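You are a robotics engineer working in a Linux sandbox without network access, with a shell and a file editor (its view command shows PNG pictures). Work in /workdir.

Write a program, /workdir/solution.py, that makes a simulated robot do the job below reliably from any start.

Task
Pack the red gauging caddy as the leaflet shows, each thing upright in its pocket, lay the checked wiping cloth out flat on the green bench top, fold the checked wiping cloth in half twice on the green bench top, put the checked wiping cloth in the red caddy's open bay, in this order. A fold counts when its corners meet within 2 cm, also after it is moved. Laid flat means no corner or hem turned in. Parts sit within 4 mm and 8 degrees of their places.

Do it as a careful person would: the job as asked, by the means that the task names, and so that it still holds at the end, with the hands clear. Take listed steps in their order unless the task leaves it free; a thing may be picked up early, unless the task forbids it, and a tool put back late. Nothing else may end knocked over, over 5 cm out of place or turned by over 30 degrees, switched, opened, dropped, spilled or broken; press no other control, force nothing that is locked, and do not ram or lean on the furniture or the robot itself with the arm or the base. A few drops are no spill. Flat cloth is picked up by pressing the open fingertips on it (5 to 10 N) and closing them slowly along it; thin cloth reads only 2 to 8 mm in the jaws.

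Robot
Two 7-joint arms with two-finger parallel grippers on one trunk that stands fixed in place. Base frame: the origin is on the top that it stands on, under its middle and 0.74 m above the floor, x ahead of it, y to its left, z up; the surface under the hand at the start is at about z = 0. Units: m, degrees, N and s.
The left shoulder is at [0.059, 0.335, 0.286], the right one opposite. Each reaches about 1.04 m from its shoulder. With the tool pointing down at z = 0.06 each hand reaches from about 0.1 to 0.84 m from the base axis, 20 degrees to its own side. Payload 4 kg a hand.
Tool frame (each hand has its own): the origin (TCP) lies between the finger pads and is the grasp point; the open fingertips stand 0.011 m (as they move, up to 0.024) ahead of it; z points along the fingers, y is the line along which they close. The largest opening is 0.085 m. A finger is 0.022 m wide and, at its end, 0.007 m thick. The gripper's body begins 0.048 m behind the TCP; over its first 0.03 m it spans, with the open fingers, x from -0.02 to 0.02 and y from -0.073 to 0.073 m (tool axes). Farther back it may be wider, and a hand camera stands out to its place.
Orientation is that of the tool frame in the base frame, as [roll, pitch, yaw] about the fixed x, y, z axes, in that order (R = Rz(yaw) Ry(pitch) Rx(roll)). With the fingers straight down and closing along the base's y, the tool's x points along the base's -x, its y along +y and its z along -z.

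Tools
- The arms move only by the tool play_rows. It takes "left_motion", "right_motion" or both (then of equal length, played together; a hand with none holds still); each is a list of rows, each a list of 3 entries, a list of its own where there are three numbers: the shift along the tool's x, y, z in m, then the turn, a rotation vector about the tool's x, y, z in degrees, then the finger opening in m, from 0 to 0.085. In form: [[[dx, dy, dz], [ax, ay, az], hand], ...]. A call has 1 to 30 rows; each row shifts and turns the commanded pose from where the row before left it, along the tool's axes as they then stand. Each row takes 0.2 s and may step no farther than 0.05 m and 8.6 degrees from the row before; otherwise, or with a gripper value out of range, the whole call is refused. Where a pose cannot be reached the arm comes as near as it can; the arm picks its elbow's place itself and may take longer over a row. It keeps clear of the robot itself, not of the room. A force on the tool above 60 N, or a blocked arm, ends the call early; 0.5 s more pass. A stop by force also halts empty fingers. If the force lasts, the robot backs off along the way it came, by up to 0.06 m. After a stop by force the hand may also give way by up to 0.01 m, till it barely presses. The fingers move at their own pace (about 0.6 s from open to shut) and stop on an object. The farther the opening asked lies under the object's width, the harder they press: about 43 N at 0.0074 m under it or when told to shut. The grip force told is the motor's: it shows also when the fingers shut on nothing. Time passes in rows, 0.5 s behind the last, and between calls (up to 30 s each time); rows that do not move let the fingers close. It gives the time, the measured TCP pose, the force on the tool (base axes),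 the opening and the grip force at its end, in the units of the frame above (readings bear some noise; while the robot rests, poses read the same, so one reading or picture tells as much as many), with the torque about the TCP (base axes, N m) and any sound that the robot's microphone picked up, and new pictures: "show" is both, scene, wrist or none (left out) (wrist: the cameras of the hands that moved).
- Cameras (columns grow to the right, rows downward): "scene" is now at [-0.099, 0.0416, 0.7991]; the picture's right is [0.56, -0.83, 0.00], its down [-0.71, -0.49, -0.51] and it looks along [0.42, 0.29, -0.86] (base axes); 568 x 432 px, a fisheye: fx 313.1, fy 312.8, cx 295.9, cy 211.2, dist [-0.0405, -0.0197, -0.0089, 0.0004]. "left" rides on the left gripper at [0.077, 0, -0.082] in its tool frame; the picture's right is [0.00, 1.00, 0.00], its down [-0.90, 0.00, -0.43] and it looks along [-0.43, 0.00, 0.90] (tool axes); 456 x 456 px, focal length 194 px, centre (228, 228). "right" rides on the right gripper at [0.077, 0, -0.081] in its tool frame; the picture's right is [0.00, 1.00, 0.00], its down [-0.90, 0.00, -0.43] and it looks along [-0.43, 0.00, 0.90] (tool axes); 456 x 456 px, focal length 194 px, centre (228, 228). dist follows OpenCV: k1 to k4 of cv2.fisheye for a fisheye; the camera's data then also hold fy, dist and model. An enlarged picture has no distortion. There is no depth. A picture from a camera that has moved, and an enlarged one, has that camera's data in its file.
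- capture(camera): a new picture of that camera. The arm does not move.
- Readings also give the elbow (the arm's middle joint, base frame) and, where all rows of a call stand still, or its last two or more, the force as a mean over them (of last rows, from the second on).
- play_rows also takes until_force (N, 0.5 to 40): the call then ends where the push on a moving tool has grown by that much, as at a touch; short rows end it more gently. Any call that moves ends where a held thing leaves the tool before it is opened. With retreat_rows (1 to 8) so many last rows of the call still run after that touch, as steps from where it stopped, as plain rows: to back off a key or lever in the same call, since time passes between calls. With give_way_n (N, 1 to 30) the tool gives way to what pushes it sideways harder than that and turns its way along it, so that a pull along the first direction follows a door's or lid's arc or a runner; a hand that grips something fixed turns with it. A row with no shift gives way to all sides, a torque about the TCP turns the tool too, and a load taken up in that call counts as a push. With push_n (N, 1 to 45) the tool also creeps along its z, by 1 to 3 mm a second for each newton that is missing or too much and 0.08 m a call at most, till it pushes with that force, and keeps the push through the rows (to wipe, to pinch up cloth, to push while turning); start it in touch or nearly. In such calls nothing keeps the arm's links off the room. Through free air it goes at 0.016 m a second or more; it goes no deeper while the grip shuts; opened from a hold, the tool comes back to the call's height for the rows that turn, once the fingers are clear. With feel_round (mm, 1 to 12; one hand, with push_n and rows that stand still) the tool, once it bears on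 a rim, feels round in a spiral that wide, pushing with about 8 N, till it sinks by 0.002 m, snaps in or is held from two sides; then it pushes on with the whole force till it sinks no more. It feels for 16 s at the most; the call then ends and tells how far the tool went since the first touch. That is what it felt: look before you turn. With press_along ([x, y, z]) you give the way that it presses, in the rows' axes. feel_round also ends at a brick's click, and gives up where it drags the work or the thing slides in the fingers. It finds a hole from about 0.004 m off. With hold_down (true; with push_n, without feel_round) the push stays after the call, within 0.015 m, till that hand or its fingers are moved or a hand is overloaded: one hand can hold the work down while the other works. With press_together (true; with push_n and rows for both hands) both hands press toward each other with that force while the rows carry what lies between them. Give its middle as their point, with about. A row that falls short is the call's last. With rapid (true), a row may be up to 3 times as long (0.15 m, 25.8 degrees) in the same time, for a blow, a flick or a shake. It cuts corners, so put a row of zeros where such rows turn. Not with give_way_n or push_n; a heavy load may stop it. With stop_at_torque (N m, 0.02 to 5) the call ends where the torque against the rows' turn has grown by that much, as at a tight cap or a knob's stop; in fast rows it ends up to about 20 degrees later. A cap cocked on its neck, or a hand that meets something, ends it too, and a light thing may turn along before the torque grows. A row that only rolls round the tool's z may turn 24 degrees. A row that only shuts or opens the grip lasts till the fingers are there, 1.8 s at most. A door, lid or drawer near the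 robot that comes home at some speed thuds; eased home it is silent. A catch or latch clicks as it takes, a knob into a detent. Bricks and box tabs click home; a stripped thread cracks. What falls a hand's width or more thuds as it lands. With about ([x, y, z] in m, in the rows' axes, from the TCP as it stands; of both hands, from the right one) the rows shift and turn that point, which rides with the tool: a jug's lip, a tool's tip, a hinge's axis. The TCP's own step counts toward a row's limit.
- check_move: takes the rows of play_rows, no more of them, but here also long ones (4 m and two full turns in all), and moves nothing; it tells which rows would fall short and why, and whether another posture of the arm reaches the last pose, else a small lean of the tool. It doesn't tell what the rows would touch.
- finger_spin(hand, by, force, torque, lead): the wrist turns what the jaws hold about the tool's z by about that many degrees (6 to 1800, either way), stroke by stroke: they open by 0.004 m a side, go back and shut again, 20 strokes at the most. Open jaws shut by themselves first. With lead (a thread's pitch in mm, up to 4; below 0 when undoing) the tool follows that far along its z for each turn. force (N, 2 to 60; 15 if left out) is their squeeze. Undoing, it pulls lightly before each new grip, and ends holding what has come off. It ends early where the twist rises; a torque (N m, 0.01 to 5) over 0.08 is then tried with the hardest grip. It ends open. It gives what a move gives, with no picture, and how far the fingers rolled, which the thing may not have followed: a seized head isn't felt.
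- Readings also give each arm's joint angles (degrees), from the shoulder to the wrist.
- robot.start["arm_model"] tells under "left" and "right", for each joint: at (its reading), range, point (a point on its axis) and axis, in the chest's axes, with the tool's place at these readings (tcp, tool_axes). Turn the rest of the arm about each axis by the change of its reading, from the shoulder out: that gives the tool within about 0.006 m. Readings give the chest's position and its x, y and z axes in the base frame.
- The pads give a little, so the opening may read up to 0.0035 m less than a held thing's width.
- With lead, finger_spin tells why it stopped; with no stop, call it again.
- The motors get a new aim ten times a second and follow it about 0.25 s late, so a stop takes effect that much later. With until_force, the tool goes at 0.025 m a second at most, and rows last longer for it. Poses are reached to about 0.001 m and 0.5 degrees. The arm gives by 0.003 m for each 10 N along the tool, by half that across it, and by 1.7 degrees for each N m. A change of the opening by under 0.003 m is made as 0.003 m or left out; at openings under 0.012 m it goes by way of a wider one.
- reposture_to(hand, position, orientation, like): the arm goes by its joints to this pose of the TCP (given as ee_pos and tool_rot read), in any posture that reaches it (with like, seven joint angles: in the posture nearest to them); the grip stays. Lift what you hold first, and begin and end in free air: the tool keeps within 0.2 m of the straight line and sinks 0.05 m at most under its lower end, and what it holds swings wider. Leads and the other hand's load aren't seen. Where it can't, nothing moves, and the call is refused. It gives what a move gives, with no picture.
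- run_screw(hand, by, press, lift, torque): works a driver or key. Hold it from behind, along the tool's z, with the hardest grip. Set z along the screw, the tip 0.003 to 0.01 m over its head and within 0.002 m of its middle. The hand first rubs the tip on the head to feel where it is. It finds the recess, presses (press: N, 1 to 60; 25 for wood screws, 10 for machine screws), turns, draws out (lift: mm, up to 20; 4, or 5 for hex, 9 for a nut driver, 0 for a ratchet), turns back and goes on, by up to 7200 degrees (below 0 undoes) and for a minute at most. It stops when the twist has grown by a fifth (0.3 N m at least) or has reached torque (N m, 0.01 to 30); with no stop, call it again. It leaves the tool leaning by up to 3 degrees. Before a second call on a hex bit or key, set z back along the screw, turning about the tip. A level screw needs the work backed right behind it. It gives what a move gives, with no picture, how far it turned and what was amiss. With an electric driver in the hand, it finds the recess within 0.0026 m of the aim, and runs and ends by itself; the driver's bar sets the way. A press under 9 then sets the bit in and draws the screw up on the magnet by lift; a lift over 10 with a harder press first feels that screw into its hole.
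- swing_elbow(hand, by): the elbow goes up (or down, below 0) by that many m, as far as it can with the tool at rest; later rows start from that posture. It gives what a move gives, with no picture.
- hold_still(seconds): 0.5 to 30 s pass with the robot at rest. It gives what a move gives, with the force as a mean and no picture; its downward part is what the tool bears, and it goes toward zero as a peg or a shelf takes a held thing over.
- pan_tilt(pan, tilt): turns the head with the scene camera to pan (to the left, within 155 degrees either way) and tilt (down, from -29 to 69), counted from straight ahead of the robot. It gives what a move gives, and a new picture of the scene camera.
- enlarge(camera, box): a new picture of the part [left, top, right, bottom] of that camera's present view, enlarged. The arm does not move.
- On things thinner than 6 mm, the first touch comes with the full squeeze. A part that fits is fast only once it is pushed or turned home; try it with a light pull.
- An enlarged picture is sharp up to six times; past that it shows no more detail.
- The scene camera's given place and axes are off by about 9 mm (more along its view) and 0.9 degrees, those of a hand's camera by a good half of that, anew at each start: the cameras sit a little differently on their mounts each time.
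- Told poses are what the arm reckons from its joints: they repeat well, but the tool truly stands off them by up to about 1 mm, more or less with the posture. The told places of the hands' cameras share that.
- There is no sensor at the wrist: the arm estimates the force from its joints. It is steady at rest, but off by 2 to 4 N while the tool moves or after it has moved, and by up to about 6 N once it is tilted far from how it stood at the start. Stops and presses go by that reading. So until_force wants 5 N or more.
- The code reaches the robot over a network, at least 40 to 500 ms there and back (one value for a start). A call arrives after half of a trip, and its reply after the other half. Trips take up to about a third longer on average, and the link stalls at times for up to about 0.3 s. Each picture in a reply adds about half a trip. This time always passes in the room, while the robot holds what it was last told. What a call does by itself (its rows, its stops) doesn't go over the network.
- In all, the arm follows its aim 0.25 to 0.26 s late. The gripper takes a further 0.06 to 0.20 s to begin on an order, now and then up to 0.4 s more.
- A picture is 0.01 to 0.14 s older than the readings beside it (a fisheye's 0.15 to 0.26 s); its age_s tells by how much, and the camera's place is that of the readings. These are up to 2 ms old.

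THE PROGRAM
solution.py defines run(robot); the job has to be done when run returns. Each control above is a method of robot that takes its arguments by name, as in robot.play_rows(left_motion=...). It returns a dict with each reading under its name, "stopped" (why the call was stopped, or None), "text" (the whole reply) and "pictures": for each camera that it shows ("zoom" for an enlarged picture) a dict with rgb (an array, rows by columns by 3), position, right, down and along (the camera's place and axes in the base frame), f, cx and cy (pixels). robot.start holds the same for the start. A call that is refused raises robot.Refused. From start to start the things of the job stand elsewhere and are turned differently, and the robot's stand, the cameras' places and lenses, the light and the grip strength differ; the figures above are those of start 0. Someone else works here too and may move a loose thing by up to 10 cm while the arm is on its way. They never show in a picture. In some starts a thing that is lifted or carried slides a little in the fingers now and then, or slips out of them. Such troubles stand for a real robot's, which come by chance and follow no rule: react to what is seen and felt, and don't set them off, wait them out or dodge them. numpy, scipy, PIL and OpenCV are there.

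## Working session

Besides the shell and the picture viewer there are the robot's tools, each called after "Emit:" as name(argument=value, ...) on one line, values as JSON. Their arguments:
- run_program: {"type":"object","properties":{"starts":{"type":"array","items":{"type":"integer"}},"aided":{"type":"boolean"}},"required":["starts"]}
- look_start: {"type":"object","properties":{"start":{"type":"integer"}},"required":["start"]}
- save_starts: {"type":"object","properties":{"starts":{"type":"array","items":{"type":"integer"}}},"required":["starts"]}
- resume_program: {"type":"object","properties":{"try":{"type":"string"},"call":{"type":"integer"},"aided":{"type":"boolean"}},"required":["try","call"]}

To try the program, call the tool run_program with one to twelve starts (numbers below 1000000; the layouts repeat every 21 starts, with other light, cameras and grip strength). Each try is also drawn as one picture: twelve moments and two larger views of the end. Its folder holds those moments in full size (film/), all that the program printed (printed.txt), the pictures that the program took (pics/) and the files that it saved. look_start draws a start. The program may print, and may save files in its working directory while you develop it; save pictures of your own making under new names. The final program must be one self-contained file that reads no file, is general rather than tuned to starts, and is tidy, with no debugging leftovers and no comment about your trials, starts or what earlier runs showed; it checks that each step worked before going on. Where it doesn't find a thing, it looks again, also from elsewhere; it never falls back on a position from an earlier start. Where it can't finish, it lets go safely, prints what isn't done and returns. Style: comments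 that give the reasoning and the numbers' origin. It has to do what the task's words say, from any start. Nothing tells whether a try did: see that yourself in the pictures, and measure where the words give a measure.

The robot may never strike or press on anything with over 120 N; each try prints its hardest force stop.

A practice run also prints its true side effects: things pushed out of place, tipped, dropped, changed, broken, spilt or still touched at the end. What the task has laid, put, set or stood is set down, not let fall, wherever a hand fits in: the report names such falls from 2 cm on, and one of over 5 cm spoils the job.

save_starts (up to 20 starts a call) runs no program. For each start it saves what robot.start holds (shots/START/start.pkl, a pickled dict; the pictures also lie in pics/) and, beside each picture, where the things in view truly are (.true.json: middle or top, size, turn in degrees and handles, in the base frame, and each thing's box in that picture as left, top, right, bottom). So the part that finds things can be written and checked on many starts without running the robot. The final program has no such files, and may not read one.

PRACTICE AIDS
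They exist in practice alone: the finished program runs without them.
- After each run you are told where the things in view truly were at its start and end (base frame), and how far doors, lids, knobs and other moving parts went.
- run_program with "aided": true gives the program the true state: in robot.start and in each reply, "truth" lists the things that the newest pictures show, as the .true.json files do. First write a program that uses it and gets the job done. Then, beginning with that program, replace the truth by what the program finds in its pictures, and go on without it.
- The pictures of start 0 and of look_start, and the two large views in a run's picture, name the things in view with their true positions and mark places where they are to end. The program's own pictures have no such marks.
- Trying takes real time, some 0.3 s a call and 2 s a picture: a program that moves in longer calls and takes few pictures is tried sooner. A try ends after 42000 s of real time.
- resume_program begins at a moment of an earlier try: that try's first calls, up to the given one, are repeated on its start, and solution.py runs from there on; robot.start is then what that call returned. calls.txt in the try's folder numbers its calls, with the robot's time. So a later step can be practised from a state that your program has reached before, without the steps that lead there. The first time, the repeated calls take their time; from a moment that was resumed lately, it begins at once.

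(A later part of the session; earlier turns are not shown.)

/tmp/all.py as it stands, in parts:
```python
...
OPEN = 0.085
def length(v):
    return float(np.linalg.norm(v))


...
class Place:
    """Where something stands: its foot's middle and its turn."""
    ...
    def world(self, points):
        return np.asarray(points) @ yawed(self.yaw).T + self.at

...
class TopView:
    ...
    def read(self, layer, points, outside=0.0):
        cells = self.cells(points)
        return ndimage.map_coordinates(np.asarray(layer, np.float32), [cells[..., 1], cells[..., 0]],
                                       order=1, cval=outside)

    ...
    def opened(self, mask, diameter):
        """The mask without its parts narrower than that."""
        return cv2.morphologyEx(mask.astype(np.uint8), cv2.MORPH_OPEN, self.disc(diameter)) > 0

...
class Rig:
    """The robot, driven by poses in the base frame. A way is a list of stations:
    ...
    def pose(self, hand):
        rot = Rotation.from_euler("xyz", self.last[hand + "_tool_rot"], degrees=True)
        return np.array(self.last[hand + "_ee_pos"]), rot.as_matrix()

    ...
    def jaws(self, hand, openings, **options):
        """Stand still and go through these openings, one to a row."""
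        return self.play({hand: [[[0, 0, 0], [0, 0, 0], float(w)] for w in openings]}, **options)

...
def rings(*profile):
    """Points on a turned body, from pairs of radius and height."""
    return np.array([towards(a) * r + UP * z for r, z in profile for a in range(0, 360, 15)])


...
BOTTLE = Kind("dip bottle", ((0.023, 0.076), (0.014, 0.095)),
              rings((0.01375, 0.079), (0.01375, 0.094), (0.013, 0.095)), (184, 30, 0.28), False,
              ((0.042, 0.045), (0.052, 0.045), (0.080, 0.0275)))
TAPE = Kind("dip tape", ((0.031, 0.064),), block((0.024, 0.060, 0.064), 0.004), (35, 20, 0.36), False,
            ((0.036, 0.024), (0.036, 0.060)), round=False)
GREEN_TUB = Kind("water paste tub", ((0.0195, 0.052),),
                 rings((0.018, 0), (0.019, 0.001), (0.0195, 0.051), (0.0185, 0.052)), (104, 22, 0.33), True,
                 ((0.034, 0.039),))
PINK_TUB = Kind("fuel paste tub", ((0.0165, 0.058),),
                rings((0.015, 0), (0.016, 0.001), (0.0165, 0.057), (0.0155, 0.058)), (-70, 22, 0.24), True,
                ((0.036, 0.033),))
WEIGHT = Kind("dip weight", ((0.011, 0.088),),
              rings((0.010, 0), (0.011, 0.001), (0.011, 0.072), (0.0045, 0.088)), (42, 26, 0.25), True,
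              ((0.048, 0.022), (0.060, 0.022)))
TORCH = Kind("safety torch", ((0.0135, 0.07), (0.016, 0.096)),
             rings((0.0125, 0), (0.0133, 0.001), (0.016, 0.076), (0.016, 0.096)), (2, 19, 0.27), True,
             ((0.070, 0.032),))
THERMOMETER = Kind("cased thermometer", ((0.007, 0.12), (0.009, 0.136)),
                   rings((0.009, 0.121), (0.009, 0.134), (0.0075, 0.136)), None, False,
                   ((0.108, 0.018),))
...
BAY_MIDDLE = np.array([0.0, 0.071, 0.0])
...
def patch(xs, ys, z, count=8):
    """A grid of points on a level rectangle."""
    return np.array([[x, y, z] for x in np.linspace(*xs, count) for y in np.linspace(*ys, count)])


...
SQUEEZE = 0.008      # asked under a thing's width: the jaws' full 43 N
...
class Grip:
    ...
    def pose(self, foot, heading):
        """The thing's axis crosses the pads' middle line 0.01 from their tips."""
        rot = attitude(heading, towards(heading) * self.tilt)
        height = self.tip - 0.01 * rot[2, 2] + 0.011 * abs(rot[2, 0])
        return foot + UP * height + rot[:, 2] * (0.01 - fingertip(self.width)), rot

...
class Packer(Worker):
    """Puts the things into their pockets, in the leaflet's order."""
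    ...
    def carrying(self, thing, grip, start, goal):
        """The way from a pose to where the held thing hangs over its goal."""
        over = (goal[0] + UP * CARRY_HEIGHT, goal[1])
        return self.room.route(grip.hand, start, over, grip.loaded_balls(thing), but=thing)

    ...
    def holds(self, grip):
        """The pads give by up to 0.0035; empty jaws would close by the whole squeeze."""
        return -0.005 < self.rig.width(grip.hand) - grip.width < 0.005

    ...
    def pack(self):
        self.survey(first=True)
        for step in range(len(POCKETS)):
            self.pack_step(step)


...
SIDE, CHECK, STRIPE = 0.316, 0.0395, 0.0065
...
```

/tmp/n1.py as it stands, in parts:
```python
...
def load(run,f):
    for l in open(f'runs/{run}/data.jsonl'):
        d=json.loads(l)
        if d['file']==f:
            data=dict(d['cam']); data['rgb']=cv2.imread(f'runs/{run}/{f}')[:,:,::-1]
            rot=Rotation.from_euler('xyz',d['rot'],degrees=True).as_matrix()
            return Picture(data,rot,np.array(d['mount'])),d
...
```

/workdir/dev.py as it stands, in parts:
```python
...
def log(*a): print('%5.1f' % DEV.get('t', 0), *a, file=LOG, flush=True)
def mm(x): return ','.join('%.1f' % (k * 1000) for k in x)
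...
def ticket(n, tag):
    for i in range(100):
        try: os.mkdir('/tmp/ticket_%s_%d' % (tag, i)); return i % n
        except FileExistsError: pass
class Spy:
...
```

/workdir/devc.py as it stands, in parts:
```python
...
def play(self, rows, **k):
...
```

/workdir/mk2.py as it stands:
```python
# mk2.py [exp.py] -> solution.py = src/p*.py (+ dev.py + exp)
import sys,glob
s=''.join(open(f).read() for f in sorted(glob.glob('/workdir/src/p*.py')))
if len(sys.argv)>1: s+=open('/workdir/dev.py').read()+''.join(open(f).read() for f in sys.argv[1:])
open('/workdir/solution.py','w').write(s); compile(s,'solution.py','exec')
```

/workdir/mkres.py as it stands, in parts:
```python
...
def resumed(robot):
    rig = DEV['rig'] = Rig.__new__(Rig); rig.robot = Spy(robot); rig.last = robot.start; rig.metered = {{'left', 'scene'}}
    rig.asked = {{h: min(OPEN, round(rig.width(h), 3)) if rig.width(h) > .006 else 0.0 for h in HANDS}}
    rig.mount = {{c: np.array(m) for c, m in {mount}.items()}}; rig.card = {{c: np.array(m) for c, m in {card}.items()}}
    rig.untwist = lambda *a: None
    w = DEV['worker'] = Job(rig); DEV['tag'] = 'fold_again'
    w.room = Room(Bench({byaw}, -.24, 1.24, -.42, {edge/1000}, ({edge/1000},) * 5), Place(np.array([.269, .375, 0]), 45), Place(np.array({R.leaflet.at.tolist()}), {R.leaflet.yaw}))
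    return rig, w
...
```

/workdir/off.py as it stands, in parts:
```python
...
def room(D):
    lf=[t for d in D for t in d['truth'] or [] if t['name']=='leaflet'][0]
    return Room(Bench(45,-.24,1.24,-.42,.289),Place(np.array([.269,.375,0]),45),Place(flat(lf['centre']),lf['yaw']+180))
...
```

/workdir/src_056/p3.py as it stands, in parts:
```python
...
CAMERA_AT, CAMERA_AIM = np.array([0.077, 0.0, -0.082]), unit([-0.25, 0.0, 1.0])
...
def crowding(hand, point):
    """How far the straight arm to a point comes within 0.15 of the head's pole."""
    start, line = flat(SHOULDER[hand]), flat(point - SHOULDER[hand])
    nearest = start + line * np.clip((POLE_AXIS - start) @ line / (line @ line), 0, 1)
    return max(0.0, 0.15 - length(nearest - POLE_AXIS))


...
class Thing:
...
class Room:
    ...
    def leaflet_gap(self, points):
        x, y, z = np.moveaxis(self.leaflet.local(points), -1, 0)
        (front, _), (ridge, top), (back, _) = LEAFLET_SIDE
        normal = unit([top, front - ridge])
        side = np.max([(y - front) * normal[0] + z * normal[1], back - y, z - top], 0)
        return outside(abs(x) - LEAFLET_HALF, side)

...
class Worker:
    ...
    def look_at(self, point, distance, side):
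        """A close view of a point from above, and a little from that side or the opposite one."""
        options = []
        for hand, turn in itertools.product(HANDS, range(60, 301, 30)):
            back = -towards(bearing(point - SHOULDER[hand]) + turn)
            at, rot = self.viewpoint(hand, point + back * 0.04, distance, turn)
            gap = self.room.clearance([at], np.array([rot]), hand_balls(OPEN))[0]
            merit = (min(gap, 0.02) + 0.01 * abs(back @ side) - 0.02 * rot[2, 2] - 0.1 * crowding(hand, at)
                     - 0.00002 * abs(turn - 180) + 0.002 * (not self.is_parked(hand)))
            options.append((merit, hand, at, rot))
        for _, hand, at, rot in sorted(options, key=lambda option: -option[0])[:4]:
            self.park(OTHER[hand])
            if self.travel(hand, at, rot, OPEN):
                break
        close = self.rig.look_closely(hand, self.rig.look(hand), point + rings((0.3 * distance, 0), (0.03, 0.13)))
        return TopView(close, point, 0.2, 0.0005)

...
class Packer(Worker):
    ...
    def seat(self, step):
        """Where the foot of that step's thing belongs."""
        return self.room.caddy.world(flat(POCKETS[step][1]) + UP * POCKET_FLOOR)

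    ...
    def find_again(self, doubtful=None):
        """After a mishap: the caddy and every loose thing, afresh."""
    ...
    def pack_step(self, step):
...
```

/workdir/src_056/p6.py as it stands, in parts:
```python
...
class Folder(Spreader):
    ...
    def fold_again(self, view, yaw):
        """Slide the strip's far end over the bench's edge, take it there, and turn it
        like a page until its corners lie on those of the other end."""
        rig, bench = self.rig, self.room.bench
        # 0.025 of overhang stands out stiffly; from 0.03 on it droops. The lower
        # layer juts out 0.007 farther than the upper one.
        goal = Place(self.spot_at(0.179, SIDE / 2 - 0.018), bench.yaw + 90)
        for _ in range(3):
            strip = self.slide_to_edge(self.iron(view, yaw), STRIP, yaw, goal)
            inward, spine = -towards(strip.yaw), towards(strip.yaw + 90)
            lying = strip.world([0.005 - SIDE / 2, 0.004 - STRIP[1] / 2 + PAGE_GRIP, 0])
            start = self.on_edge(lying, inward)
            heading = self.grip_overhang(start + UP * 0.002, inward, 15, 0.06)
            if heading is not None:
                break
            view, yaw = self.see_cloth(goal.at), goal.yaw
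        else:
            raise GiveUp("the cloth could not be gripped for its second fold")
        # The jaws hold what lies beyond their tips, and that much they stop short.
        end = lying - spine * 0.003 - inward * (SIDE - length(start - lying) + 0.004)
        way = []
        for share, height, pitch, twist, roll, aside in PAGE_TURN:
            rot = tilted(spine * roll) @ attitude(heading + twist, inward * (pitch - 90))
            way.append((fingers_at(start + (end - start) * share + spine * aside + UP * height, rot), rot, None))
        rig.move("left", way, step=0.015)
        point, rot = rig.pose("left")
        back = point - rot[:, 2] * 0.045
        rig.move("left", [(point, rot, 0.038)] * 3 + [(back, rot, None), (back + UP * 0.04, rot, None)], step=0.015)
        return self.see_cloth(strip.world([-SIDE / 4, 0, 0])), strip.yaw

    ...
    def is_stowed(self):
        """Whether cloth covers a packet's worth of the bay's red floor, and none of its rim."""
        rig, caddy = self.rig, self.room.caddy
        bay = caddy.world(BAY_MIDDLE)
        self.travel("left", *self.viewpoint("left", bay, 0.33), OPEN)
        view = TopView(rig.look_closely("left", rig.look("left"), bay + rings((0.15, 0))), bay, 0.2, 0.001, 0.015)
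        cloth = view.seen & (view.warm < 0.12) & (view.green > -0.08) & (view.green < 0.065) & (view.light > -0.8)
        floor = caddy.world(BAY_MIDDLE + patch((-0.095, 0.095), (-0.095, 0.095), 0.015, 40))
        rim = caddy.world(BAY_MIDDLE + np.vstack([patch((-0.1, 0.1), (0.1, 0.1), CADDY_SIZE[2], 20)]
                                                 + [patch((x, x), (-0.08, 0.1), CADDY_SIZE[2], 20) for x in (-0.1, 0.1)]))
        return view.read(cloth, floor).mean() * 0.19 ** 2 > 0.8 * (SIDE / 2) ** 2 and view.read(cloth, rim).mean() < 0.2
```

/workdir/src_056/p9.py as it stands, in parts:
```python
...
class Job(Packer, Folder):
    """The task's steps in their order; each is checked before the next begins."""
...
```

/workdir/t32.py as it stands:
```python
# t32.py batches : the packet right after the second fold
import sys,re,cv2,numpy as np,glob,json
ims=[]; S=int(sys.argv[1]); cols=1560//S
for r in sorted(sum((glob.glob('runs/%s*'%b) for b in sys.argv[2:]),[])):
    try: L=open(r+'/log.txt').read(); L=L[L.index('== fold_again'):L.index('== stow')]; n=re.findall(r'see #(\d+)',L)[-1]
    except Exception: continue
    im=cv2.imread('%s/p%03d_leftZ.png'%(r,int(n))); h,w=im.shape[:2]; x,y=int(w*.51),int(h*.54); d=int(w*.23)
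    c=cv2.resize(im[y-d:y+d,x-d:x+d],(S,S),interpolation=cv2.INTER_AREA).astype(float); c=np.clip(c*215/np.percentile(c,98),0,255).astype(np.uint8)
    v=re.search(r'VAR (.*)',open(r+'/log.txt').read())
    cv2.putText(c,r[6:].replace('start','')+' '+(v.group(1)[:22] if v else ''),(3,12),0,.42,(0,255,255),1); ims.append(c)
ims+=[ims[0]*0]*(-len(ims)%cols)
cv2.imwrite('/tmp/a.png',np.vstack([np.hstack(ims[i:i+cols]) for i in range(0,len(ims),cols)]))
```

```bash
cd /workdir; python - <<'E'
def sub(f, old, new):
    s=open(f).read(); assert s.count(old)==1,(f,old,s.count(old)); open(f,'w').write(s.replace(old,new))
sub('src/p6.py','''        floor = caddy.world(BAY_MIDDLE + patch((-0.095''','''        # Where red blends into green there is a thin grey line, which is no cloth.
        cloth = view.opened(cloth, 0.008)
        floor = caddy.world(BAY_MIDDLE + patch((-0.095''')
E
cat t30.py; python t30.py 056; python t32.py 260 056
```

```text
# per try: corner offsets (a,b) relative to the mean at F2, edge, bay
import re,glob,numpy as np,sys
np.set_printoptions(precision=0,suppress=True,linewidth=200)
def cs(l): return np.array([[int(k) for k in m] for m in re.findall(r'(-?\d+),(-?\d+),(-?\d+)',l)[-4:]],float)
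R=[]
for run in sorted(sum((glob.glob('runs/%s_*'%b) for b in sys.argv[1:]),[])):
    try: L=open(run+'/log.txt').read()
    except: continue
    if 'CL END' not in L: continue
    ls=[l for l in L.split('\n') if 'CL seen SPREAD' in l or 'CL END' in l]
    if len(ls)<3: continue
    out=[];cc=[]
    for l,ax in ((ls[0],[[0,-1],[1,0]]),(ls[-2],[[1,0],[0,1]]),(ls[-1],[[1,0],[0,-1]])):
        c=cs(l); z=c[:,2].copy(); c-=c.mean(0); c[:,:2]=c[:,:2]@np.array(ax).T; cc.append(c)
        D=np.linalg.norm(c[:,None]-c[None],axis=2).max()
        out.append('b%s'%' '.join('%3.0f'%k for k in c[:,1])+' z%s'%' '.join('%2.0f'%k for k in z)+' =%2.0f'%D)
    if D<32: print(run[6:].replace('start',''),len(ls),' | '.join(out)); R.append(cc)
R=np.array(R); np.set_printoptions(precision=1)
for n,d in (('edge-F2',R[:,1]-R[:,0]),('bay-edge',R[:,2]-R[:,1])): print(n,'a',d[:,:,0].mean(0),d[:,:,0].std(0),'b',d[:,:,1].mean(0),d[:,:,1].std(0))
np.save('/tmp/R.npy',R)
56_153 4 b -6  -2   6   1 z 7  1  2  4 =18 | b -5  -1   6   1 z 6 -1 -1  3 =19 | b -0  -6   4   2 z 5 12  9  7 =18
56_154 3 b -7   0   9  -3 z 7  1  6  6 =18 | b -6  -1   9  -3 z 7  0  5  6 =19 | b -1  -8   6   3 z 5 11  7  6 =15
56_155 3 b -5  -2   5   2 z 7  1  4  5 =12 | b -5  -2   4   2 z 7  1  3  5 =12 | b -3  -6   4   4 z 5 12  8  7 =13
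56_156 3 b -4  -3   6   1 z 9  1  4  5 =13 | b -3  -3   5   0 z 9  1  3  4 =13 | b -0  -7   5   3 z 5 12  8  6 =14
56_157 3 b -3  -2   6  -1 z 6  1  3  5 =12 | b -3  -3   6  -1 z 6  1  3  5 =12 | b  0  -7   5   2 z 5 12  8  6 =14
56_158 3 b -3  -2   5  -1 z 7  1  2  4 =12 | b -2  -2   5  -0 z 7  0  1  4 =14 | b  0  -5   3   1 z 5 12 14  7 =15
56_159 3 b -5  -0   6  -0 z 8  1  4  5 =14 | b -4  -1   5   1 z 8  1  3  5 =12 | b -0  -6   4   2 z 5 13  7  7 =14
56_160 3 b -0  -4   6  -1 z 7  1  4  5 =12 | b  0  -4   6  -2 z 7  1  3  5 =12 | b  5  -8   4  -0 z 5  9  6  5 =14
56_161 3 b -4  -2   6   0 z 9  1  3  5 =15 | b -5  -2   6   0 z 9  0  2  4 =17 | b  1  -7   4   1 z 5 13  8  6 =13
56_162 3 b -6  -1   8  -1 z 6  1  4  5 =15 | b -5  -1   7  -1 z 6  0  2  4 =15 | b -0  -8   6   2 z 5 11  8  7 =15
56_163 3 b -4  -1   5   1 z 9  1  7  7 =13 | b -4  -1   5   1 z 9  0  4  5 =14 | b  0  -5   3   2 z 5 11  7  6 =11
edge-F2 a [-1.1  0.3  0.5  0.3] [0.6 0.4 0.6 0.3] b [ 0.5 -0.2 -0.4  0.1] [0.5 0.5 0.4 0.5]
bay-edge a [-0.9  1.1  0.1 -0.3] [0.9 0.8 0.7 0.7] b [ 3.8 -4.6 -1.4  2.2] [1.2 1.3 0.9 1.4]
```

View /tmp/a.png

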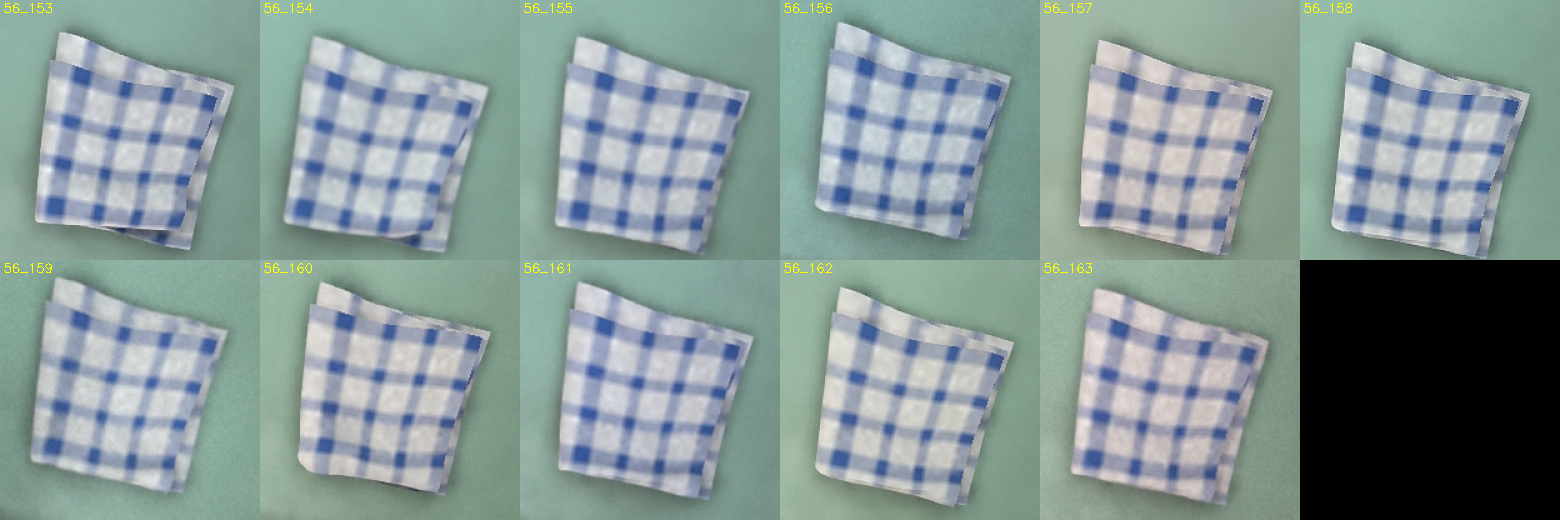

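```bash
cd /workdir; cat t32.py
```

```text
# t32.py batches : the packet right after the second fold
import sys,re,cv2,numpy as np,glob,json
ims=[]; S=int(sys.argv[1]); cols=1560//S
for r in sorted(sum((glob.glob('runs/%s*'%b) for b in sys.argv[2:]),[])):
    try: L=open(r+'/log.txt').read(); L=L[L.index('== fold_again'):L.index('== stow')]; n=re.findall(r'see #(\d+)',L)[-1]
    except Exception: continue
    im=cv2.imread('%s/p%03d_leftZ.png'%(r,int(n))); h,w=im.shape[:2]; x,y=int(w*.51),int(h*.54); d=int(w*.23)
    c=cv2.resize(im[y-d:y+d,x-d:x+d],(S,S),interpolation=cv2.INTER_AREA).astype(float); c=np.clip(c*215/np.percentile(c,98),0,255).astype(np.uint8)
    v=re.search(r'VAR (.*)',open(r+'/log.txt').read())
    cv2.putText(c,r[6:].replace('start','')+' '+(v.group(1)[:22] if v else ''),(3,12),0,.42,(0,255,255),1); ims.append(c)
ims+=[ims[0]*0]*(-len(ims)%cols)
cv2.imwrite('/tmp/a.png',np.vstack([np.hstack(ims[i:i+cols]) for i in range(0,len(ims),cols)]))
```

```bash
cd /workdir; python t30.py 051 056 >/dev/null; python - <<'E'
import numpy as np,itertools
np.set_printoptions(precision=1,suppress=True,linewidth=200)
R=np.load('/tmp/R.npy'); print(R.shape)
for s in range(3): print('a',R[:,s,:,0].mean(0),R[:,s,:,0].std(0),'b',R[:,s,:,1].mean(0),R[:,s,:,1].std(0))
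def sp(d2,d3,fa,fb):
    Q=R.copy(); Q[:,:,2,1]+=d2; Q[:,:,3,1]+=d3; Q[:,:,[0,3],0]+=fa; Q[:,:,[0,3],1]+=fb
    return np.linalg.norm(Q[:,:,:,None]-Q[:,:,None],axis=-1).max((2,3))
print(sp(0,0,0,0).mean(0),sp(0,0,0,0).max(0))
res=sorted(((lambda D:(D.max(1).mean()+D.max(1).std(),p,D.mean(0),D.max(0)))(sp(*p)) for p in itertools.product(range(-10,3,2),range(-10,3,2),range(-6,7,2),range(-6,7,2))),key=lambda r:r[0])
for r in res[:6]: print(r)
for p in ((-4,-4,0,0),(-6,-4,0,0),(-6,-4,0,2),(-6,-6,0,2)): print(p,sp(*p).mean(0),sp(*p).max(0))
E
```

```text
(19, 3, 4, 3)
a [-3.4 -1.9  4.5  0.8] [1.9 1.8 1.2 1.2] b [-4.1 -1.8  6.1 -0.3] [1.7 1.2 1.2 1.3]
a [-4.4 -1.6  4.9  1. ] [1.9 1.7 1.1 1.2] b [-3.5 -2.   5.6 -0.1] [1.7 1.1 1.3 1.3]
a [-5.4 -0.3  4.9  0.8] [1.8 1.8 1.3 0.9] b [ 0.5 -7.   4.3  2.3] [1.7 1.1 0.8 1.3]
[13.9 14.2 14.3] [18.4 19.3 18.2]
(np.float64(13.006580341536916), (-8, -2, 4, -2), array([10.1, 10.1, 11. ]), array([14.9, 14.2, 13.6]))
(np.float64(13.007784085979988), (-8, -4, 4, -2), array([10.3, 10.3, 10.5]), array([14.9, 14.8, 13.6]))
(np.float64(13.074699555004633), (-10, -2, 4, -2), array([10. , 10. , 11.1]), array([14.9, 14.2, 13.9]))
(np.float64(13.13618375633374), (-10, -4, 4, -2), array([10.2, 10.2, 10.6]), array([14.9, 14.8, 13.9]))
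(np.float64(13.20138220370991), (-8, 0, 4, -2), array([10.1, 10.1, 11.7]), array([14.9, 14.1, 14.7]))
(np.float64(13.225130671535211), (-6, -2, 4, -2), array([10.4, 10.5, 11. ]), array([14.9, 14.2, 13.6]))
(-4, -4, 0, 0) [11.3 12.  12.7] [16.1 17.1 17.5]
(-6, -4, 0, 0) [10.4 11.4 12.5] [15.2 16.4 17.5]
(-6, -4, 0, 2) [ 9.9 11.1 13.6] [14.5 15.9 18.4]
(-6, -6, 0, 2) [ 9.9 11.1 13.5] [14.5 15.9 18.4]
```

```bash
cd /workdir; python - <<'E'
import re,glob,numpy as np
rows=[]
for f in sorted(glob.glob('runs/0[2-5]*/log.txt')):
    L=open(f).read()
    l=re.findall(r'hem left sides.*?middle (\S+),(\S+) ',L); r=re.findall(r'hem right sides.*?middle (\S+),(\S+) ',L); p=re.findall(r'CL seen PAIRS 2-1 (\S+),(\S+) 3-0 (\S+),(\S+) ',L)
    if l and r and p: rows.append([int(f[5:8]),*map(float,l[-1]),*map(float,r[-1]),*map(float,p[0])])
A=np.array(rows); A=A[(abs(A[:,5:])<25).all(1)]
for b in np.unique(A[:,0]):
    B=A[A[:,0]==b]; print(int(b),len(B),'L y %.1f±%.1f R y %.1f±%.1f | 2-1 %.1f±%.1f 3-0 %.1f±%.1f'%(B[:,2].mean(),B[:,2].std(),B[:,4].mean(),B[:,4].std(),B[:,6].mean(),B[:,6].std(),B[:,8].mean(),B[:,8].std()))
A=A[A[:,0]>=35]
for i,j in ((4,6),(2,8)): print(np.polyfit(A[:,i],A[:,j],1),np.corrcoef(A[:,i],A[:,j])[0,1], A[:,i].min(),A[:,i].max())
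E
```

```text
28 7 L y -2.4±0.8 R y -1.6±0.8 | 2-1 -13.1±5.5 3-0 -10.1±3.0
29 9 L y -2.3±1.0 R y -1.0±0.7 | 2-1 -4.6±1.5 3-0 -6.4±4.5
30 9 L y -2.2±1.2 R y -1.6±0.7 | 2-1 -4.9±1.8 3-0 -5.6±3.6
35 10 L y -2.1±1.3 R y -2.1±1.0 | 2-1 -6.3±1.4 3-0 -6.0±1.7
36 10 L y -1.7±0.6 R y -1.7±1.0 | 2-1 -9.4±4.8 3-0 -5.1±2.6
44 12 L y -2.1±1.1 R y -1.4±0.7 | 2-1 -8.4±1.0 3-0 -4.0±3.5
51 9 L y -1.8±0.6 R y -1.8±0.4 | 2-1 -7.8±1.7 3-0 -4.8±3.1
56 11 L y -1.7±0.8 R y -2.3±0.5 | 2-1 -7.8±1.3 3-0 -5.8±2.1
[-0.4611941  -8.81297372] -0.1424299873092532 -3.8 -0.2
[-0.43086088 -5.92656308] -0.14796263216472288 -4.7 0.2
```

```bash
cd /workdir; python - <<'E'
import numpy as np,itertools
np.set_printoptions(precision=1,suppress=True,linewidth=200)
R=np.load('/tmp/R.npy')
def sp(fa,fb):
    Q=R.copy(); Q[:,:,[0,3],0]+=fa; Q[:,:,[0,3],1]+=fb
    return np.linalg.norm(Q[:,:,:,None]-Q[:,:,None],axis=-1).max((2,3))
for p in ((0,0),(3,0),(5,0),(3,2),(4,1),(4,2),(5,2),(6,2)): print(p,sp(*p).mean(0),sp(*p).max(0))
E
```

```text
(0, 0) [13.9 14.2 14.3] [18.4 19.3 18.2]
(3, 0) [12.6 12.8 13.7] [16.8 17.6 15.5]
(5, 0) [12.3 12.3 13.7] [16.3 16.7 16.8]
(3, 2) [11.7 11.9 14.5] [15.  15.9 17.1]
(4, 1) [11.9 12.  14. ] [15.6 16.2 16.9]
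(4, 2) [11.6 11.6 14.6] [14.6 15.4 17.7]
(5, 2) [11.7 11.6 14.8] [14.7 15.2 18.2]
(6, 2) [12.  11.8 15.1] [15.7 16.1 18.9]
```

```bash
cd /workdir; python - <<'E'
def sub(f, old, new):
    s=open(f).read(); assert s.count(old)==1,(f,old,s.count(old)); open(f,'w').write(s.replace(old,new))
sub('src/p6.py','end = lying - spine * 0.003 - inward * (SIDE - length(start - lying) + 0.004)','end = lying - spine * 0.004 - inward * (SIDE - length(start - lying))')
E
cat x2.py; cat pl.sh; sed -n 1,110p src/p2.py
```

```text
def run(robot):
    v = ticket(12, 'x30')
    B, T, G, P, W, L, H = BOTTLE, TAPE, GREEN_TUB, PINK_TUB, WEIGHT, TORCH, THERMOMETER
    drops([{B: 'any', G: 'any'}, {B: 'any', W: 'any'}, {T: 'flat', P: 'any'}, {T: 'side', L: 'any'}, {G: 'any', H: 'any'}, {P: 'any', H: 'any'},
           {W: 'any', L: 'any'}, {H: 'any'}, {T: 'flat', G: 'any'}, {T: 'side', W: 'any'}, {B: 'any', P: 'any'}, {L: 'any', H: 'any'}][v], v)
    log('VAR', v)
    rig = DEV['rig'] = Rig(Spy(robot)); w = DEV['worker'] = Job(rig)
    try:
        w.get_bearings()
        try: w.pack(); log('PACKED')
        except GiveUp as e: log('GIVEUP', e)
        except Exception: log(traceback.format_exc())
        w.park('right'); w.park('left')
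        view, yaw = w.fold_once(w.spread())
        w.stow(*w.fold_again(view, yaw)); w.is_stowed(); w.park('left'); log('DONE')
    except GiveUp as e: log('GIVEUP', e)
    except Exception: log(traceback.format_exc())
    log('real', time.time() - T0)
#!/bin/bash
# pl.sh batch start [regex]  compact log
grep -v "TRUE dip bottle" runs/$1_start$2/log.txt | grep -E "${3:-.}" | sed -E 's/stopped in row ([0-9]+) \((left|right) hand\): the force on the tool changed.*/F-stop r\1/; s/; the commanded pose.*//; s/stopped in row ([0-9]+) \((left|right) hand\)/r\1/; s/,0\.0>/>/g; s/ +/ /g' | cut -c1-${W:-150}


# ---------------------------------------------------------------- the rigid things

def rings(*profile):
    """Points on a turned body, from pairs of radius and height."""
    return np.array([towards(a) * r + UP * z for r, z in profile for a in range(0, 360, 15)])


def block(size, rounding=0.0):
    """Points on a box that stands on the origin, with rounded edges."""
    signs = np.array(list(itertools.product((-1, 1), repeat=3)))
    core = signs * (np.array(size) / 2 - rounding) + UP * size[2] / 2
    ball = [unit(v) for v in itertools.product((-1, 0, 1), repeat=3) if any(v)]
    return np.unique((core[:, None] + rounding * np.array(ball)).reshape(-1, 3), axis=0)


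@dataclass(frozen=True, eq=False)
class Kind:
    """One sort of thing; the sizes are measured from close pictures."""
    name: str
    tiers: tuple       # radius and top of the cylinders that enclose it, from the foot up
    painted: np.ndarray  # points on the part that has the tell-tale colour
    colour: tuple      # its hue, the span allowed round it, and its least strength
    banded: bool       # whether a label or band may cut that colour in two
    grips: tuple       # heights for the fingertips and the widths there, best first
    round: bool = True
    fallen = False

    @property
    def height(self):
        return self.tiers[-1][1]

    @property
    def upright(self):
        return self

    @property
    def body(self):
        """Points all over the thing."""
        if not self.round:
            return self.painted
        return rings(*[(radius, z) for radius, top in self.tiers for z in np.linspace(0, top, 4)])[::3]

    def laid(self, points):
        return points


class Fallen:
    """A kind that lies on its side, with its top along its place's x. The place is
    under the point where the jaws take it, a little above its centre of mass."""
    fallen, round = True, False

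    def __init__(self, upright, spin):
        self.upright, self.name, self.colour, self.banded = upright, upright.name, upright.colour, upright.banded
        self.turn = tilted(towards(0) * 90) @ yawed(spin)
        _, across, level = (upright.body @ self.turn.T).max(0)
        self.foot, self.height = np.array([-0.55 * upright.height, 0, level]), 2 * level
        self.body, self.painted = self.laid(upright.body), self.laid(upright.painted)
        # The fingertips reach 0.014 under its axis, where the bench lets them.
        self.grips = ((max(0.002, level - 0.014), 2 * (upright.tiers[0][0] if upright.round else across)),)

    def laid(self, points):
        """Points of the standing thing, where they are when it lies."""
        return points @ self.turn.T + self.foot


BOTTLE = Kind("dip bottle", ((0.023, 0.076), (0.014, 0.095)),
              rings((0.01375, 0.079), (0.01375, 0.094), (0.013, 0.095)), (184, 30, 0.28), False,
              ((0.042, 0.045), (0.052, 0.045), (0.080, 0.0275)))
TAPE = Kind("dip tape", ((0.031, 0.064),), block((0.024, 0.060, 0.064), 0.004), (35, 20, 0.36), False,
            ((0.036, 0.024), (0.036, 0.060)), round=False)
GREEN_TUB = Kind("water paste tub", ((0.0195, 0.052),),
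                 rings((0.018, 0), (0.019, 0.001), (0.0195, 0.051), (0.0185, 0.052)), (104, 22, 0.33), True,
                 ((0.034, 0.039),))
PINK_TUB = Kind("fuel paste tub", ((0.0165, 0.058),),
                rings((0.015, 0), (0.016, 0.001), (0.0165, 0.057), (0.0155, 0.058)), (-70, 22, 0.24), True,
                ((0.036, 0.033),))
WEIGHT = Kind("dip weight", ((0.011, 0.088),),
              rings((0.010, 0), (0.011, 0.001), (0.011, 0.072), (0.0045, 0.088)), (42, 26, 0.25), True,
              ((0.048, 0.022), (0.060, 0.022)))
TORCH = Kind("safety torch", ((0.0135, 0.07), (0.016, 0.096)),
             rings((0.0125, 0), (0.0133, 0.001), (0.016, 0.076), (0.016, 0.096)), (2, 19, 0.27), True,
             ((0.070, 0.032),))
THERMOMETER = Kind("cased thermometer", ((0.007, 0.12), (0.009, 0.136)),
                   rings((0.009, 0.121), (0.009, 0.134), (0.0075, 0.136)), None, False,
                   ((0.108, 0.018),))
FALLEN = {kind: [Fallen(kind, spin) for spin in ((0,) if kind.round else (0, 90))]
          for kind in (BOTTLE, TAPE, GREEN_TUB, PINK_TUB, WEIGHT, TORCH, THERMOMETER)}
# On both faces of the tape is a black hub, nearer to its top than to its foot.
HUB_RADIUS, HUB_HEIGHT = 0.0165, 0.037
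# The thermometer starts in a black holder that is screwed to the bench.
HOLDER_RADIUS, HOLDER_HEIGHT, HOLDER_FLOOR = 0.0225, 0.05, 0.004

# The caddy's own x runs across it and its y from the pockets to the open bay.
CADDY_SIZE = (0.202, 0.344, 0.038)
BAY_FLOOR, POCKET_FLOOR, BLOCK_TOP = 0.004, 0.008, 0.035
BLOCK_MIDDLE = np.array([0.0, -0.097, BLOCK_TOP])
BAY_MIDDLE = np.array([0.0, 0.071, 0.0])
# The leaflet's steps in their order: what goes where, and the pocket's width.
POCKETS = [(BOTTLE, (0.068, -0.134), 0.0467), (BOTTLE, (0.006, -0.134), 0.0467),
           (TAPE, (-0.072, -0.130), 0.0248), (GREEN_TUB, (0.070, -0.060), 0.0386),
           (PINK_TUB, (0.018, -0.060), 0.0326), (WEIGHT, (-0.028, -0.054), 0.0224),
           (TORCH, (-0.070, -0.058), 0.0274), (THERMOMETER, (-0.031, -0.098), 0.0144)]
SLOT_LENGTH = 0.0607
# The leaflet is an A3 sheet on an easel; it faces its own +y and leans back.
LEAFLET_HALF, LEAFLET_SIDE = 0.21, ((0.0965, 0.0), (-0.0375, 0.265), (-0.0965, 0.0))
LEAFLET = np.array([[x, y, z] for x in (-LEAFLET_HALF, LEAFLET_HALF) for y, z in LEAFLET_SIDE])
```

```bash
cd /workdir; python - <<'E'
def sub(f, old, new):
    s=open(f).read(); assert s.count(old)==1,(f,old,s.count(old)); open(f,'w').write(s.replace(old,new))
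sub('src/p3.py','''        """A close view of a point from above, and a little from that side or the opposite one."""
        options = []
''','''        """A close view of a point from above, past the leaflet, and a little from that
        side or the opposite one."""
        options, around = [], point + rings((0.03, 0.02))
''')
sub('src/p3.py','''            merit = (min(gap, 0.02) + 0.01 * abs(back @ side) - 0.02 * rot[2, 2] - 0.1 * crowding(hand, at)
''','''            rays = np.linspace(around, at + rot @ CAMERA_AT, 20)
            hidden = np.mean(self.room.leaflet_gap(rays).min(0) < 0)
            merit = (min(gap, 0.02) + 0.01 * abs(back @ side) - 0.03 * hidden - 0.02 * rot[2, 2] - 0.1 * crowding(hand, at)
''')
E
python - <<'E'
import re
s=open('/workdir/mkres.py').read()
s=s.replace("edge,byaw=map(float,re.findall(r'edge ([\\d.]+) byaw ([\\d.]+)',L)[-1]); R=room(D)","edge,byaw=map(float,(re.findall(r'edge ([\\d.]+) byaw ([\\d.]+)',L) or [(289,45)])[-1]); R=room(D)\nimport pickle; S=pickle.load(open('shots/900/start.pkl','rb')); MODEL=json.loads(json.dumps({k:S[k] for k in ('arm_model','chest position')},default=lambda x:np.array(x).tolist()))")
s=s.replace("    rig.untwist = lambda *a: None\n","    rig.robot.start = dict(robot.start, **{MODEL})\n")
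open('/workdir/mkres.py','w').write(s)
E
python mkres.py 056_start152; cut -c1-200 res.py; sed -n 158,168p runs/056_start152/calls.txt; grep locate_caddy runs/056_start152/log.txt | tail -1
cat > e27.py <<'E'
def run(robot):
    rig, w = resumed(robot); DEV['tag'] = None; rig.metered.add('right'); room = w.room
    room.things = [Thing(BOTTLE, Place(w.seat(k), 45), True) for k in (0, 1)]; room.holder = np.array([.117, -.018, 0])
    room.things += [Thing(k, Place(np.array(p))) for k, p in ((GREEN_TUB, [.1, .177, 0]), (PINK_TUB, [.273, .131, 0]), (WEIGHT, [.194, .18, 0]), (TORCH, [.227, .012, 0]), (THERMOMETER, [.117, -.018, .004]))]
    try: w.find_again(); w.pack_step(2); log('PACKED')
    except Exception: log(traceback.format_exc())
E
python mk2.py devc.py res.py e27.py
```

```text
def resumed(robot):
    rig = DEV['rig'] = Rig.__new__(Rig); rig.robot = Spy(robot); rig.last = robot.start; rig.metered = {'left', 'scene'}
    rig.asked = {h: min(OPEN, round(rig.width(h), 3)) if rig.width(h) > .006 else 0.0 for h in HANDS}
    rig.mount = {c: np.array(m) for c, m in {'left': [-0.00154198287745001, -0.003514897806081616, -0.00040850989000332954, -0.005321494972359599, -0.00028882893520424383, 0.0012035434821534563], 'rig
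    rig.robot.start = dict(robot.start, **{'arm_model': {'left': {'at': [-6.49, 23.19, 34.16, 80.98, -12.87, 79.76, -139.34], 'range': [[-175.0, 175.0], [-126.0, 126.0], [-175.0, 175.0], [2.0, 145.0],
    w = DEV['worker'] = Job(rig); DEV['tag'] = 'fold_again'
    w.room = Room(Bench(45.0, -.24, 1.24, -.42, 0.289, (0.289,) * 5), Place(np.array([.269, .375, 0]), 45), Place(np.array([0.581, 0.189, 0.0]), 45.0))
    return rig, w
at = lambda u, v, z=0: np.array([u, v, z]) @ BM
SH = []
def snap(view, tag):
    im = cv2.resize(np.ascontiguousarray(view.rgb[100:-100, 100:-100, ::-1]).astype(np.uint8), (330, 330)); cv2.putText(im, str(tag), (3, 14), 0, .5, (0, 0, 255), 1); SH.append(im)
    cv2.imwrite('strip.png', np.hstack((SH + [SH[0] * 0] * 4)[:4]))
158 295.1 s play_rows
159 296.8 s play_rows
160 298.6 s play_rows
161 300.1 s play_rows
162 301.5 s play_rows
163 303.6 s play_rows
164 310.3 s play_rows
165 312.6 s play_rows
166 312.7 s capture
167 312.9 s capture
168 313.0 s enlarge
 92.5 locate_caddy (267.6,374.4,0.0 y45.5) 1 0.015 -> [(267.8,374.3,0.0 y45.6) 0.6755]
```

Emit:
resume_program(try="056_start152", call=163, aided=true)

```text
start 152: the program ran to its end; ended at 412 s after 56 calls; force stops 0; side effects: none; picture: runs/057_start152/film.png
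truly, at the start (base frame, m): dip bottle middle [0.047, 0.226, 0.048], turned 64.0 degrees; dip bottle middle [0.147, 0.234, 0.048], turned -48.0 degrees; dip tape middle [0.094, 0.08, 0.032], turned 100.0 degrees; water paste tub middle [0.1, 0.177, 0.026], turned -28.0 degrees; fuel paste tub middle [0.273, 0.131, 0.029], turned 75.0 degrees; dip weight middle [0.194, 0.18, 0.044], turned -113.0 degrees; safety torch middle [0.227, 0.012, 0.048], turned -49.0 degrees; cased thermometer middle [0.117, -0.018, 0.072], turned -135.0 degrees; checked wiping cloth middle [0.508, 0.621, 0.004], its own corners [[0.455, 0.645, 0.002], [0.327, 0.494, 0.014], [0.597, 0.643, 0.002], [0.69, 0.735, 0.001]], 69% lying open; green bench top top [0.403, 0.304, 0.0], turned -135.0 degrees; red caddy's open bay top [0.218, 0.425, 0.004], turned -135.0 degrees; leaflet middle [0.581, 0.189, 0.133], turned -135.0 degrees; gauging caddy middle [0.269, 0.375, 0.019], turned -135.0 degrees
truly, at the end (base frame, m): dip bottle middle [0.368, 0.284, 0.056], turned 34.0 degrees; dip bottle middle [0.411, 0.329, 0.056], turned -3.0 degrees; dip tape middle [0.31, 0.232, 0.04], turned -135.0 degrees; water paste tub middle [0.1, 0.177, 0.026], turned -28.0 degrees; fuel paste tub middle [0.273, 0.131, 0.029], turned 75.0 degrees; dip weight middle [0.194, 0.18, 0.044], turned -113.0 degrees; safety torch middle [0.227, 0.012, 0.048], turned -49.0 degrees; cased thermometer middle [0.117, -0.018, 0.072], turned -135.0 degrees; checked wiping cloth middle [0.508, 0.621, 0.004], its own corners [[0.455, 0.645, 0.002], [0.327, 0.494, 0.014], [0.597, 0.643, 0.002], [0.69, 0.735, 0.001]], 69% lying open; green bench top top [0.403, 0.304, 0.0], turned -135.0 degrees; red caddy's open bay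 top [0.218, 0.425, 0.004], turned -135.0 degrees; gauging caddy middle [0.269, 0.375, 0.019], turned -135.0 degrees; leaflet middle [0.581, 0.189, 0.133], turned -135.0 degrees
```

```bash
cd /workdir; W=190 ./pl.sh 057 152 | head -50
```

```text
324.1 strays #9 ape/F0 1.086 y-159 | p tape 0.691 y134 | ape/F1 0.680 y-136
326.3 strays #12 ape/F0 1.090 y-159 | p tape 0.728 y129 | ape/F1 0.704 y-140
326.3 examine dip tape 322.0,6.2,0.0 True dip tape/F0 (318.4,5.0,0.0 y200.7) err -0.6,0.2,0.0 tilt 90 yaw -80.0
326.3 survey [('te tub', '1.5,-1.4'), ('te tub', '2.0,0.9'), ('weight', '1.7,-0.1'), (' torch', '3.3,0.5'), ('ometer', '2.5,0.1'), ('p tape', '-3.6,-1.0')] missing [] (581.0,189.0,0.0 y45.0)
326.3 plan 2 [] -> [None None]
350.0 TRUE dip tape 322.0,6.0,12.0 > 323.0,7.0,122.0 tilt 89 yaw -151.0 foot 0.109
350.0 take <dip tape 318.4,5.0> G(left tip2 sl8 tilt-15 380>0 m20.6) -> True
350.7 TRUE dip tape 323.0,7.0,122.0 > 323.0,6.0,135.0 tilt 89 yaw -150.0 foot 0.123
360.1 TRUE dip tape 338.0,-135.0,141.0 > 337.0,-135.0,32.0 tilt 1 yaw -90.0 foot 0.0
360.1 #24 left 338.0,-123.5,38.9 w 59.9 F [ 0.6 1.2 -0.7] F-stop r6
363.7 set_down 338.4,-123.9,37.5 heading 90 lean 75 [ -1. 60. -42. 130. 55. -44. 22.]
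384.5 untwist left [ -20. 30. 71. 74. 152. -95. -154.] > [-60. 20. 1. 73. -0. 88. 1.] True
389.1 strays #34 p tape 1.063 y90 | ape/F1 0.934 y-180 | ape/F0 0.672 y-5
391.7 strays #37 p tape 1.060 y90 | ape/F1 0.941 y-0 | ape/F0 0.730 y-180
391.7 examine dip tape 338.4,-135.0,0.0 True dip tape (336.7,-134.7,0.0 y90.1) err -0.3,0.3,0.0 tilt 0 yaw -90.0
391.7 stand_up <dip tape 318.4,5.0> [] -> True
391.7 plan 2 [] -> [<dip tape 336.7,-134.7> G(right tip36 sl7 tilt0 270>225 m12.2)]
393.8 confirm True err before -0.3,0.3 after -0.4,0.3
400.9 take <dip tape 336.6,-134.7> G(right tip36 sl7 tilt0 269>225 m12.2) -> True
404.7 locate_caddy (269.0,375.0,0.0 y45.0) 2 0.015 -> [(267.9,374.8,0.0 y45.1) 0.6861]
404.7 held w 59.9 aim 310.0,232.2,62.8
409.0 #51 right 310.0,232.5,66.7 w 59.9 F [ 0.2 0.1 -0.2] F-stop r3
409.0 put_in G(right tip36 sl7 tilt0 269>225 m12.2) 2 -> True
411.9 is_seated right 2 -> True
411.9 PACKED
```

```bash
cd /workdir; grep -H "left the tool" runs/0[2-5]*/log.txt | grep -v " w [0-9]\.[0-9] \| w 40\.\| w 3[89]\." | sed -E 's/runs.//; s/.log.txt//; s/ F \[.*stopped in//; s/: the held.*//' | awk '{print $1,$3,$4,$6}' | awk '{printf "%s | ", $0} NR%2==0 {print ""}' | cut -c1-160 | tail -30
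```

```text
020_start1:STOP in row (left | 025_start47:STOP2 in row (left | 
026_start64:167.8 right 155.1,186.0,174.9 13.4 | 026_start68:362.8 right 227.8,11.2,158.3 22.9 | 
028_start50: #40 left w | 028_start71:164.1 left 238.6,177.0,141.5 34.8 | 
028_start71:351.1 left 301.4,118.0,180.1 24.1 | 029_start84:138.9 left 59.7,212.2,171.3 13.6 | 
029_start85:147.0 right 237.9,216.6,163.6 52.0 | 029_start92:513.0 left 338.2,664.3,68.6 85.1 | 
030_start101:451.5 left 147.6,272.1,184.7 11.5 | 030_start101:609.1 right 221.3,104.2,162.2 14.5 | 
030_start101:926.5 left 559.8,429.7,54.2 69.7 | 030_start90:315.1 left 383.7,-41.5,168.9 29.6 | 
030_start97:263.6 left 273.8,12.2,184.1 13.9 | 030_start97:366.4 right 332.0,-22.9,184.9 13.7 | 
030_start97:415.4 left 238.4,-92.6,93.1 13.2 | 035_start109:270.1 left 510.3,592.0,61.6 85.3 | 
035_start109:375.4 left 509.1,592.5,61.9 85.3 | 036_start119:265.1 left 338.2,663.8,68.1 85.3 | 
036_start120:172.1 left 60.9,174.7,142.4 51.5 | 036_start120:465.2 left 323.6,53.8,218.5 24.8 | 
036_start120:697.0 left 489.3,630.5,62.4 85.1 | 036_start126:293.6 left 340.9,665.5,66.2 84.7 | 
037_start125:490.8 left 545.2,639.0,62.2 84.8 | 044_start137:240.5 left 337.0,664.4,65.9 84.7 | 
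051_start146:187.2 left 212.6,245.4,188.0 11.6 | 051_start146:272.3 right 250.0,-169.0,139.7 14.4 | 
051_start147:179.3 left 218.4,-86.8,147.5 31.5 | 056_start152:118.9 right 93.4,79.8,165.4 50.3 | 
056_start152:300.1 left 360.2,72.1,166.8 52.2 | 056_start156:200.5 left 249.0,118.2,194.7 23.1 | 
056_start156:414.2 left 487.4,628.6,60.8 85.1 | 
```

```bash
cd /workdir; cat > x8.py <<'E'
def slips(todo, seed):
    rng = np.random.default_rng(seed); _carry = Packer.carry
    def carry(self, thing, grip, goal):
        if thing.kind in todo and self.holds(grip):
            todo.remove(thing.kind); rig, hand = self.rig, grip.hand
            rows = rig.rows({hand: self.carrying(thing, grip, rig.pose(hand), goal)}, .04, 8.3)[hand]; n = int(rng.integers(1, 7)); rows = rows[:n + 1]
            for r in rows[max(0, n - 2):]: r[2] = min(OPEN, grip.width + .014)
            rig.play({hand: rows}); rig.jaws(hand, [rows[-1][2]] * 2); rig.jaws(hand, [grip.width - SQUEEZE] * 3); log('DROPPED', thing.kind.name, n, mm(rig.pose(hand)[0]))
        return _carry(self, thing, grip, goal)
    Packer.carry = carry
def run(robot):
    v = ticket(12, 'x58'); B, T, G, P, W, L, H = BOTTLE, TAPE, GREEN_TUB, PINK_TUB, WEIGHT, TORCH, THERMOMETER
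    slips([[B, G], [B, W], [T, P], [T, L], [G, H], [P, H], [W, L], [T, H], [T, G], [P, W], [B, P], [L, G]][v], v); log('VAR', v)
    rig = DEV['rig'] = Rig(Spy(robot)); w = DEV['worker'] = Job(rig); pack = w.pack
    def tolerant():
        try: pack(); log('PACKED')
        except GiveUp as e: log('PACKFAIL', e)
    w.pack = tolerant
    for part in (w.do, w.finish):
        try: part()
        except GiveUp as e: log('GIVEUP', e)
        except Exception: log(traceback.format_exc())
    log('TODO', w.to_do, 'real', time.time() - T0)
E
python mk2.py devc.py x8.py
```

```text
(no output)
```

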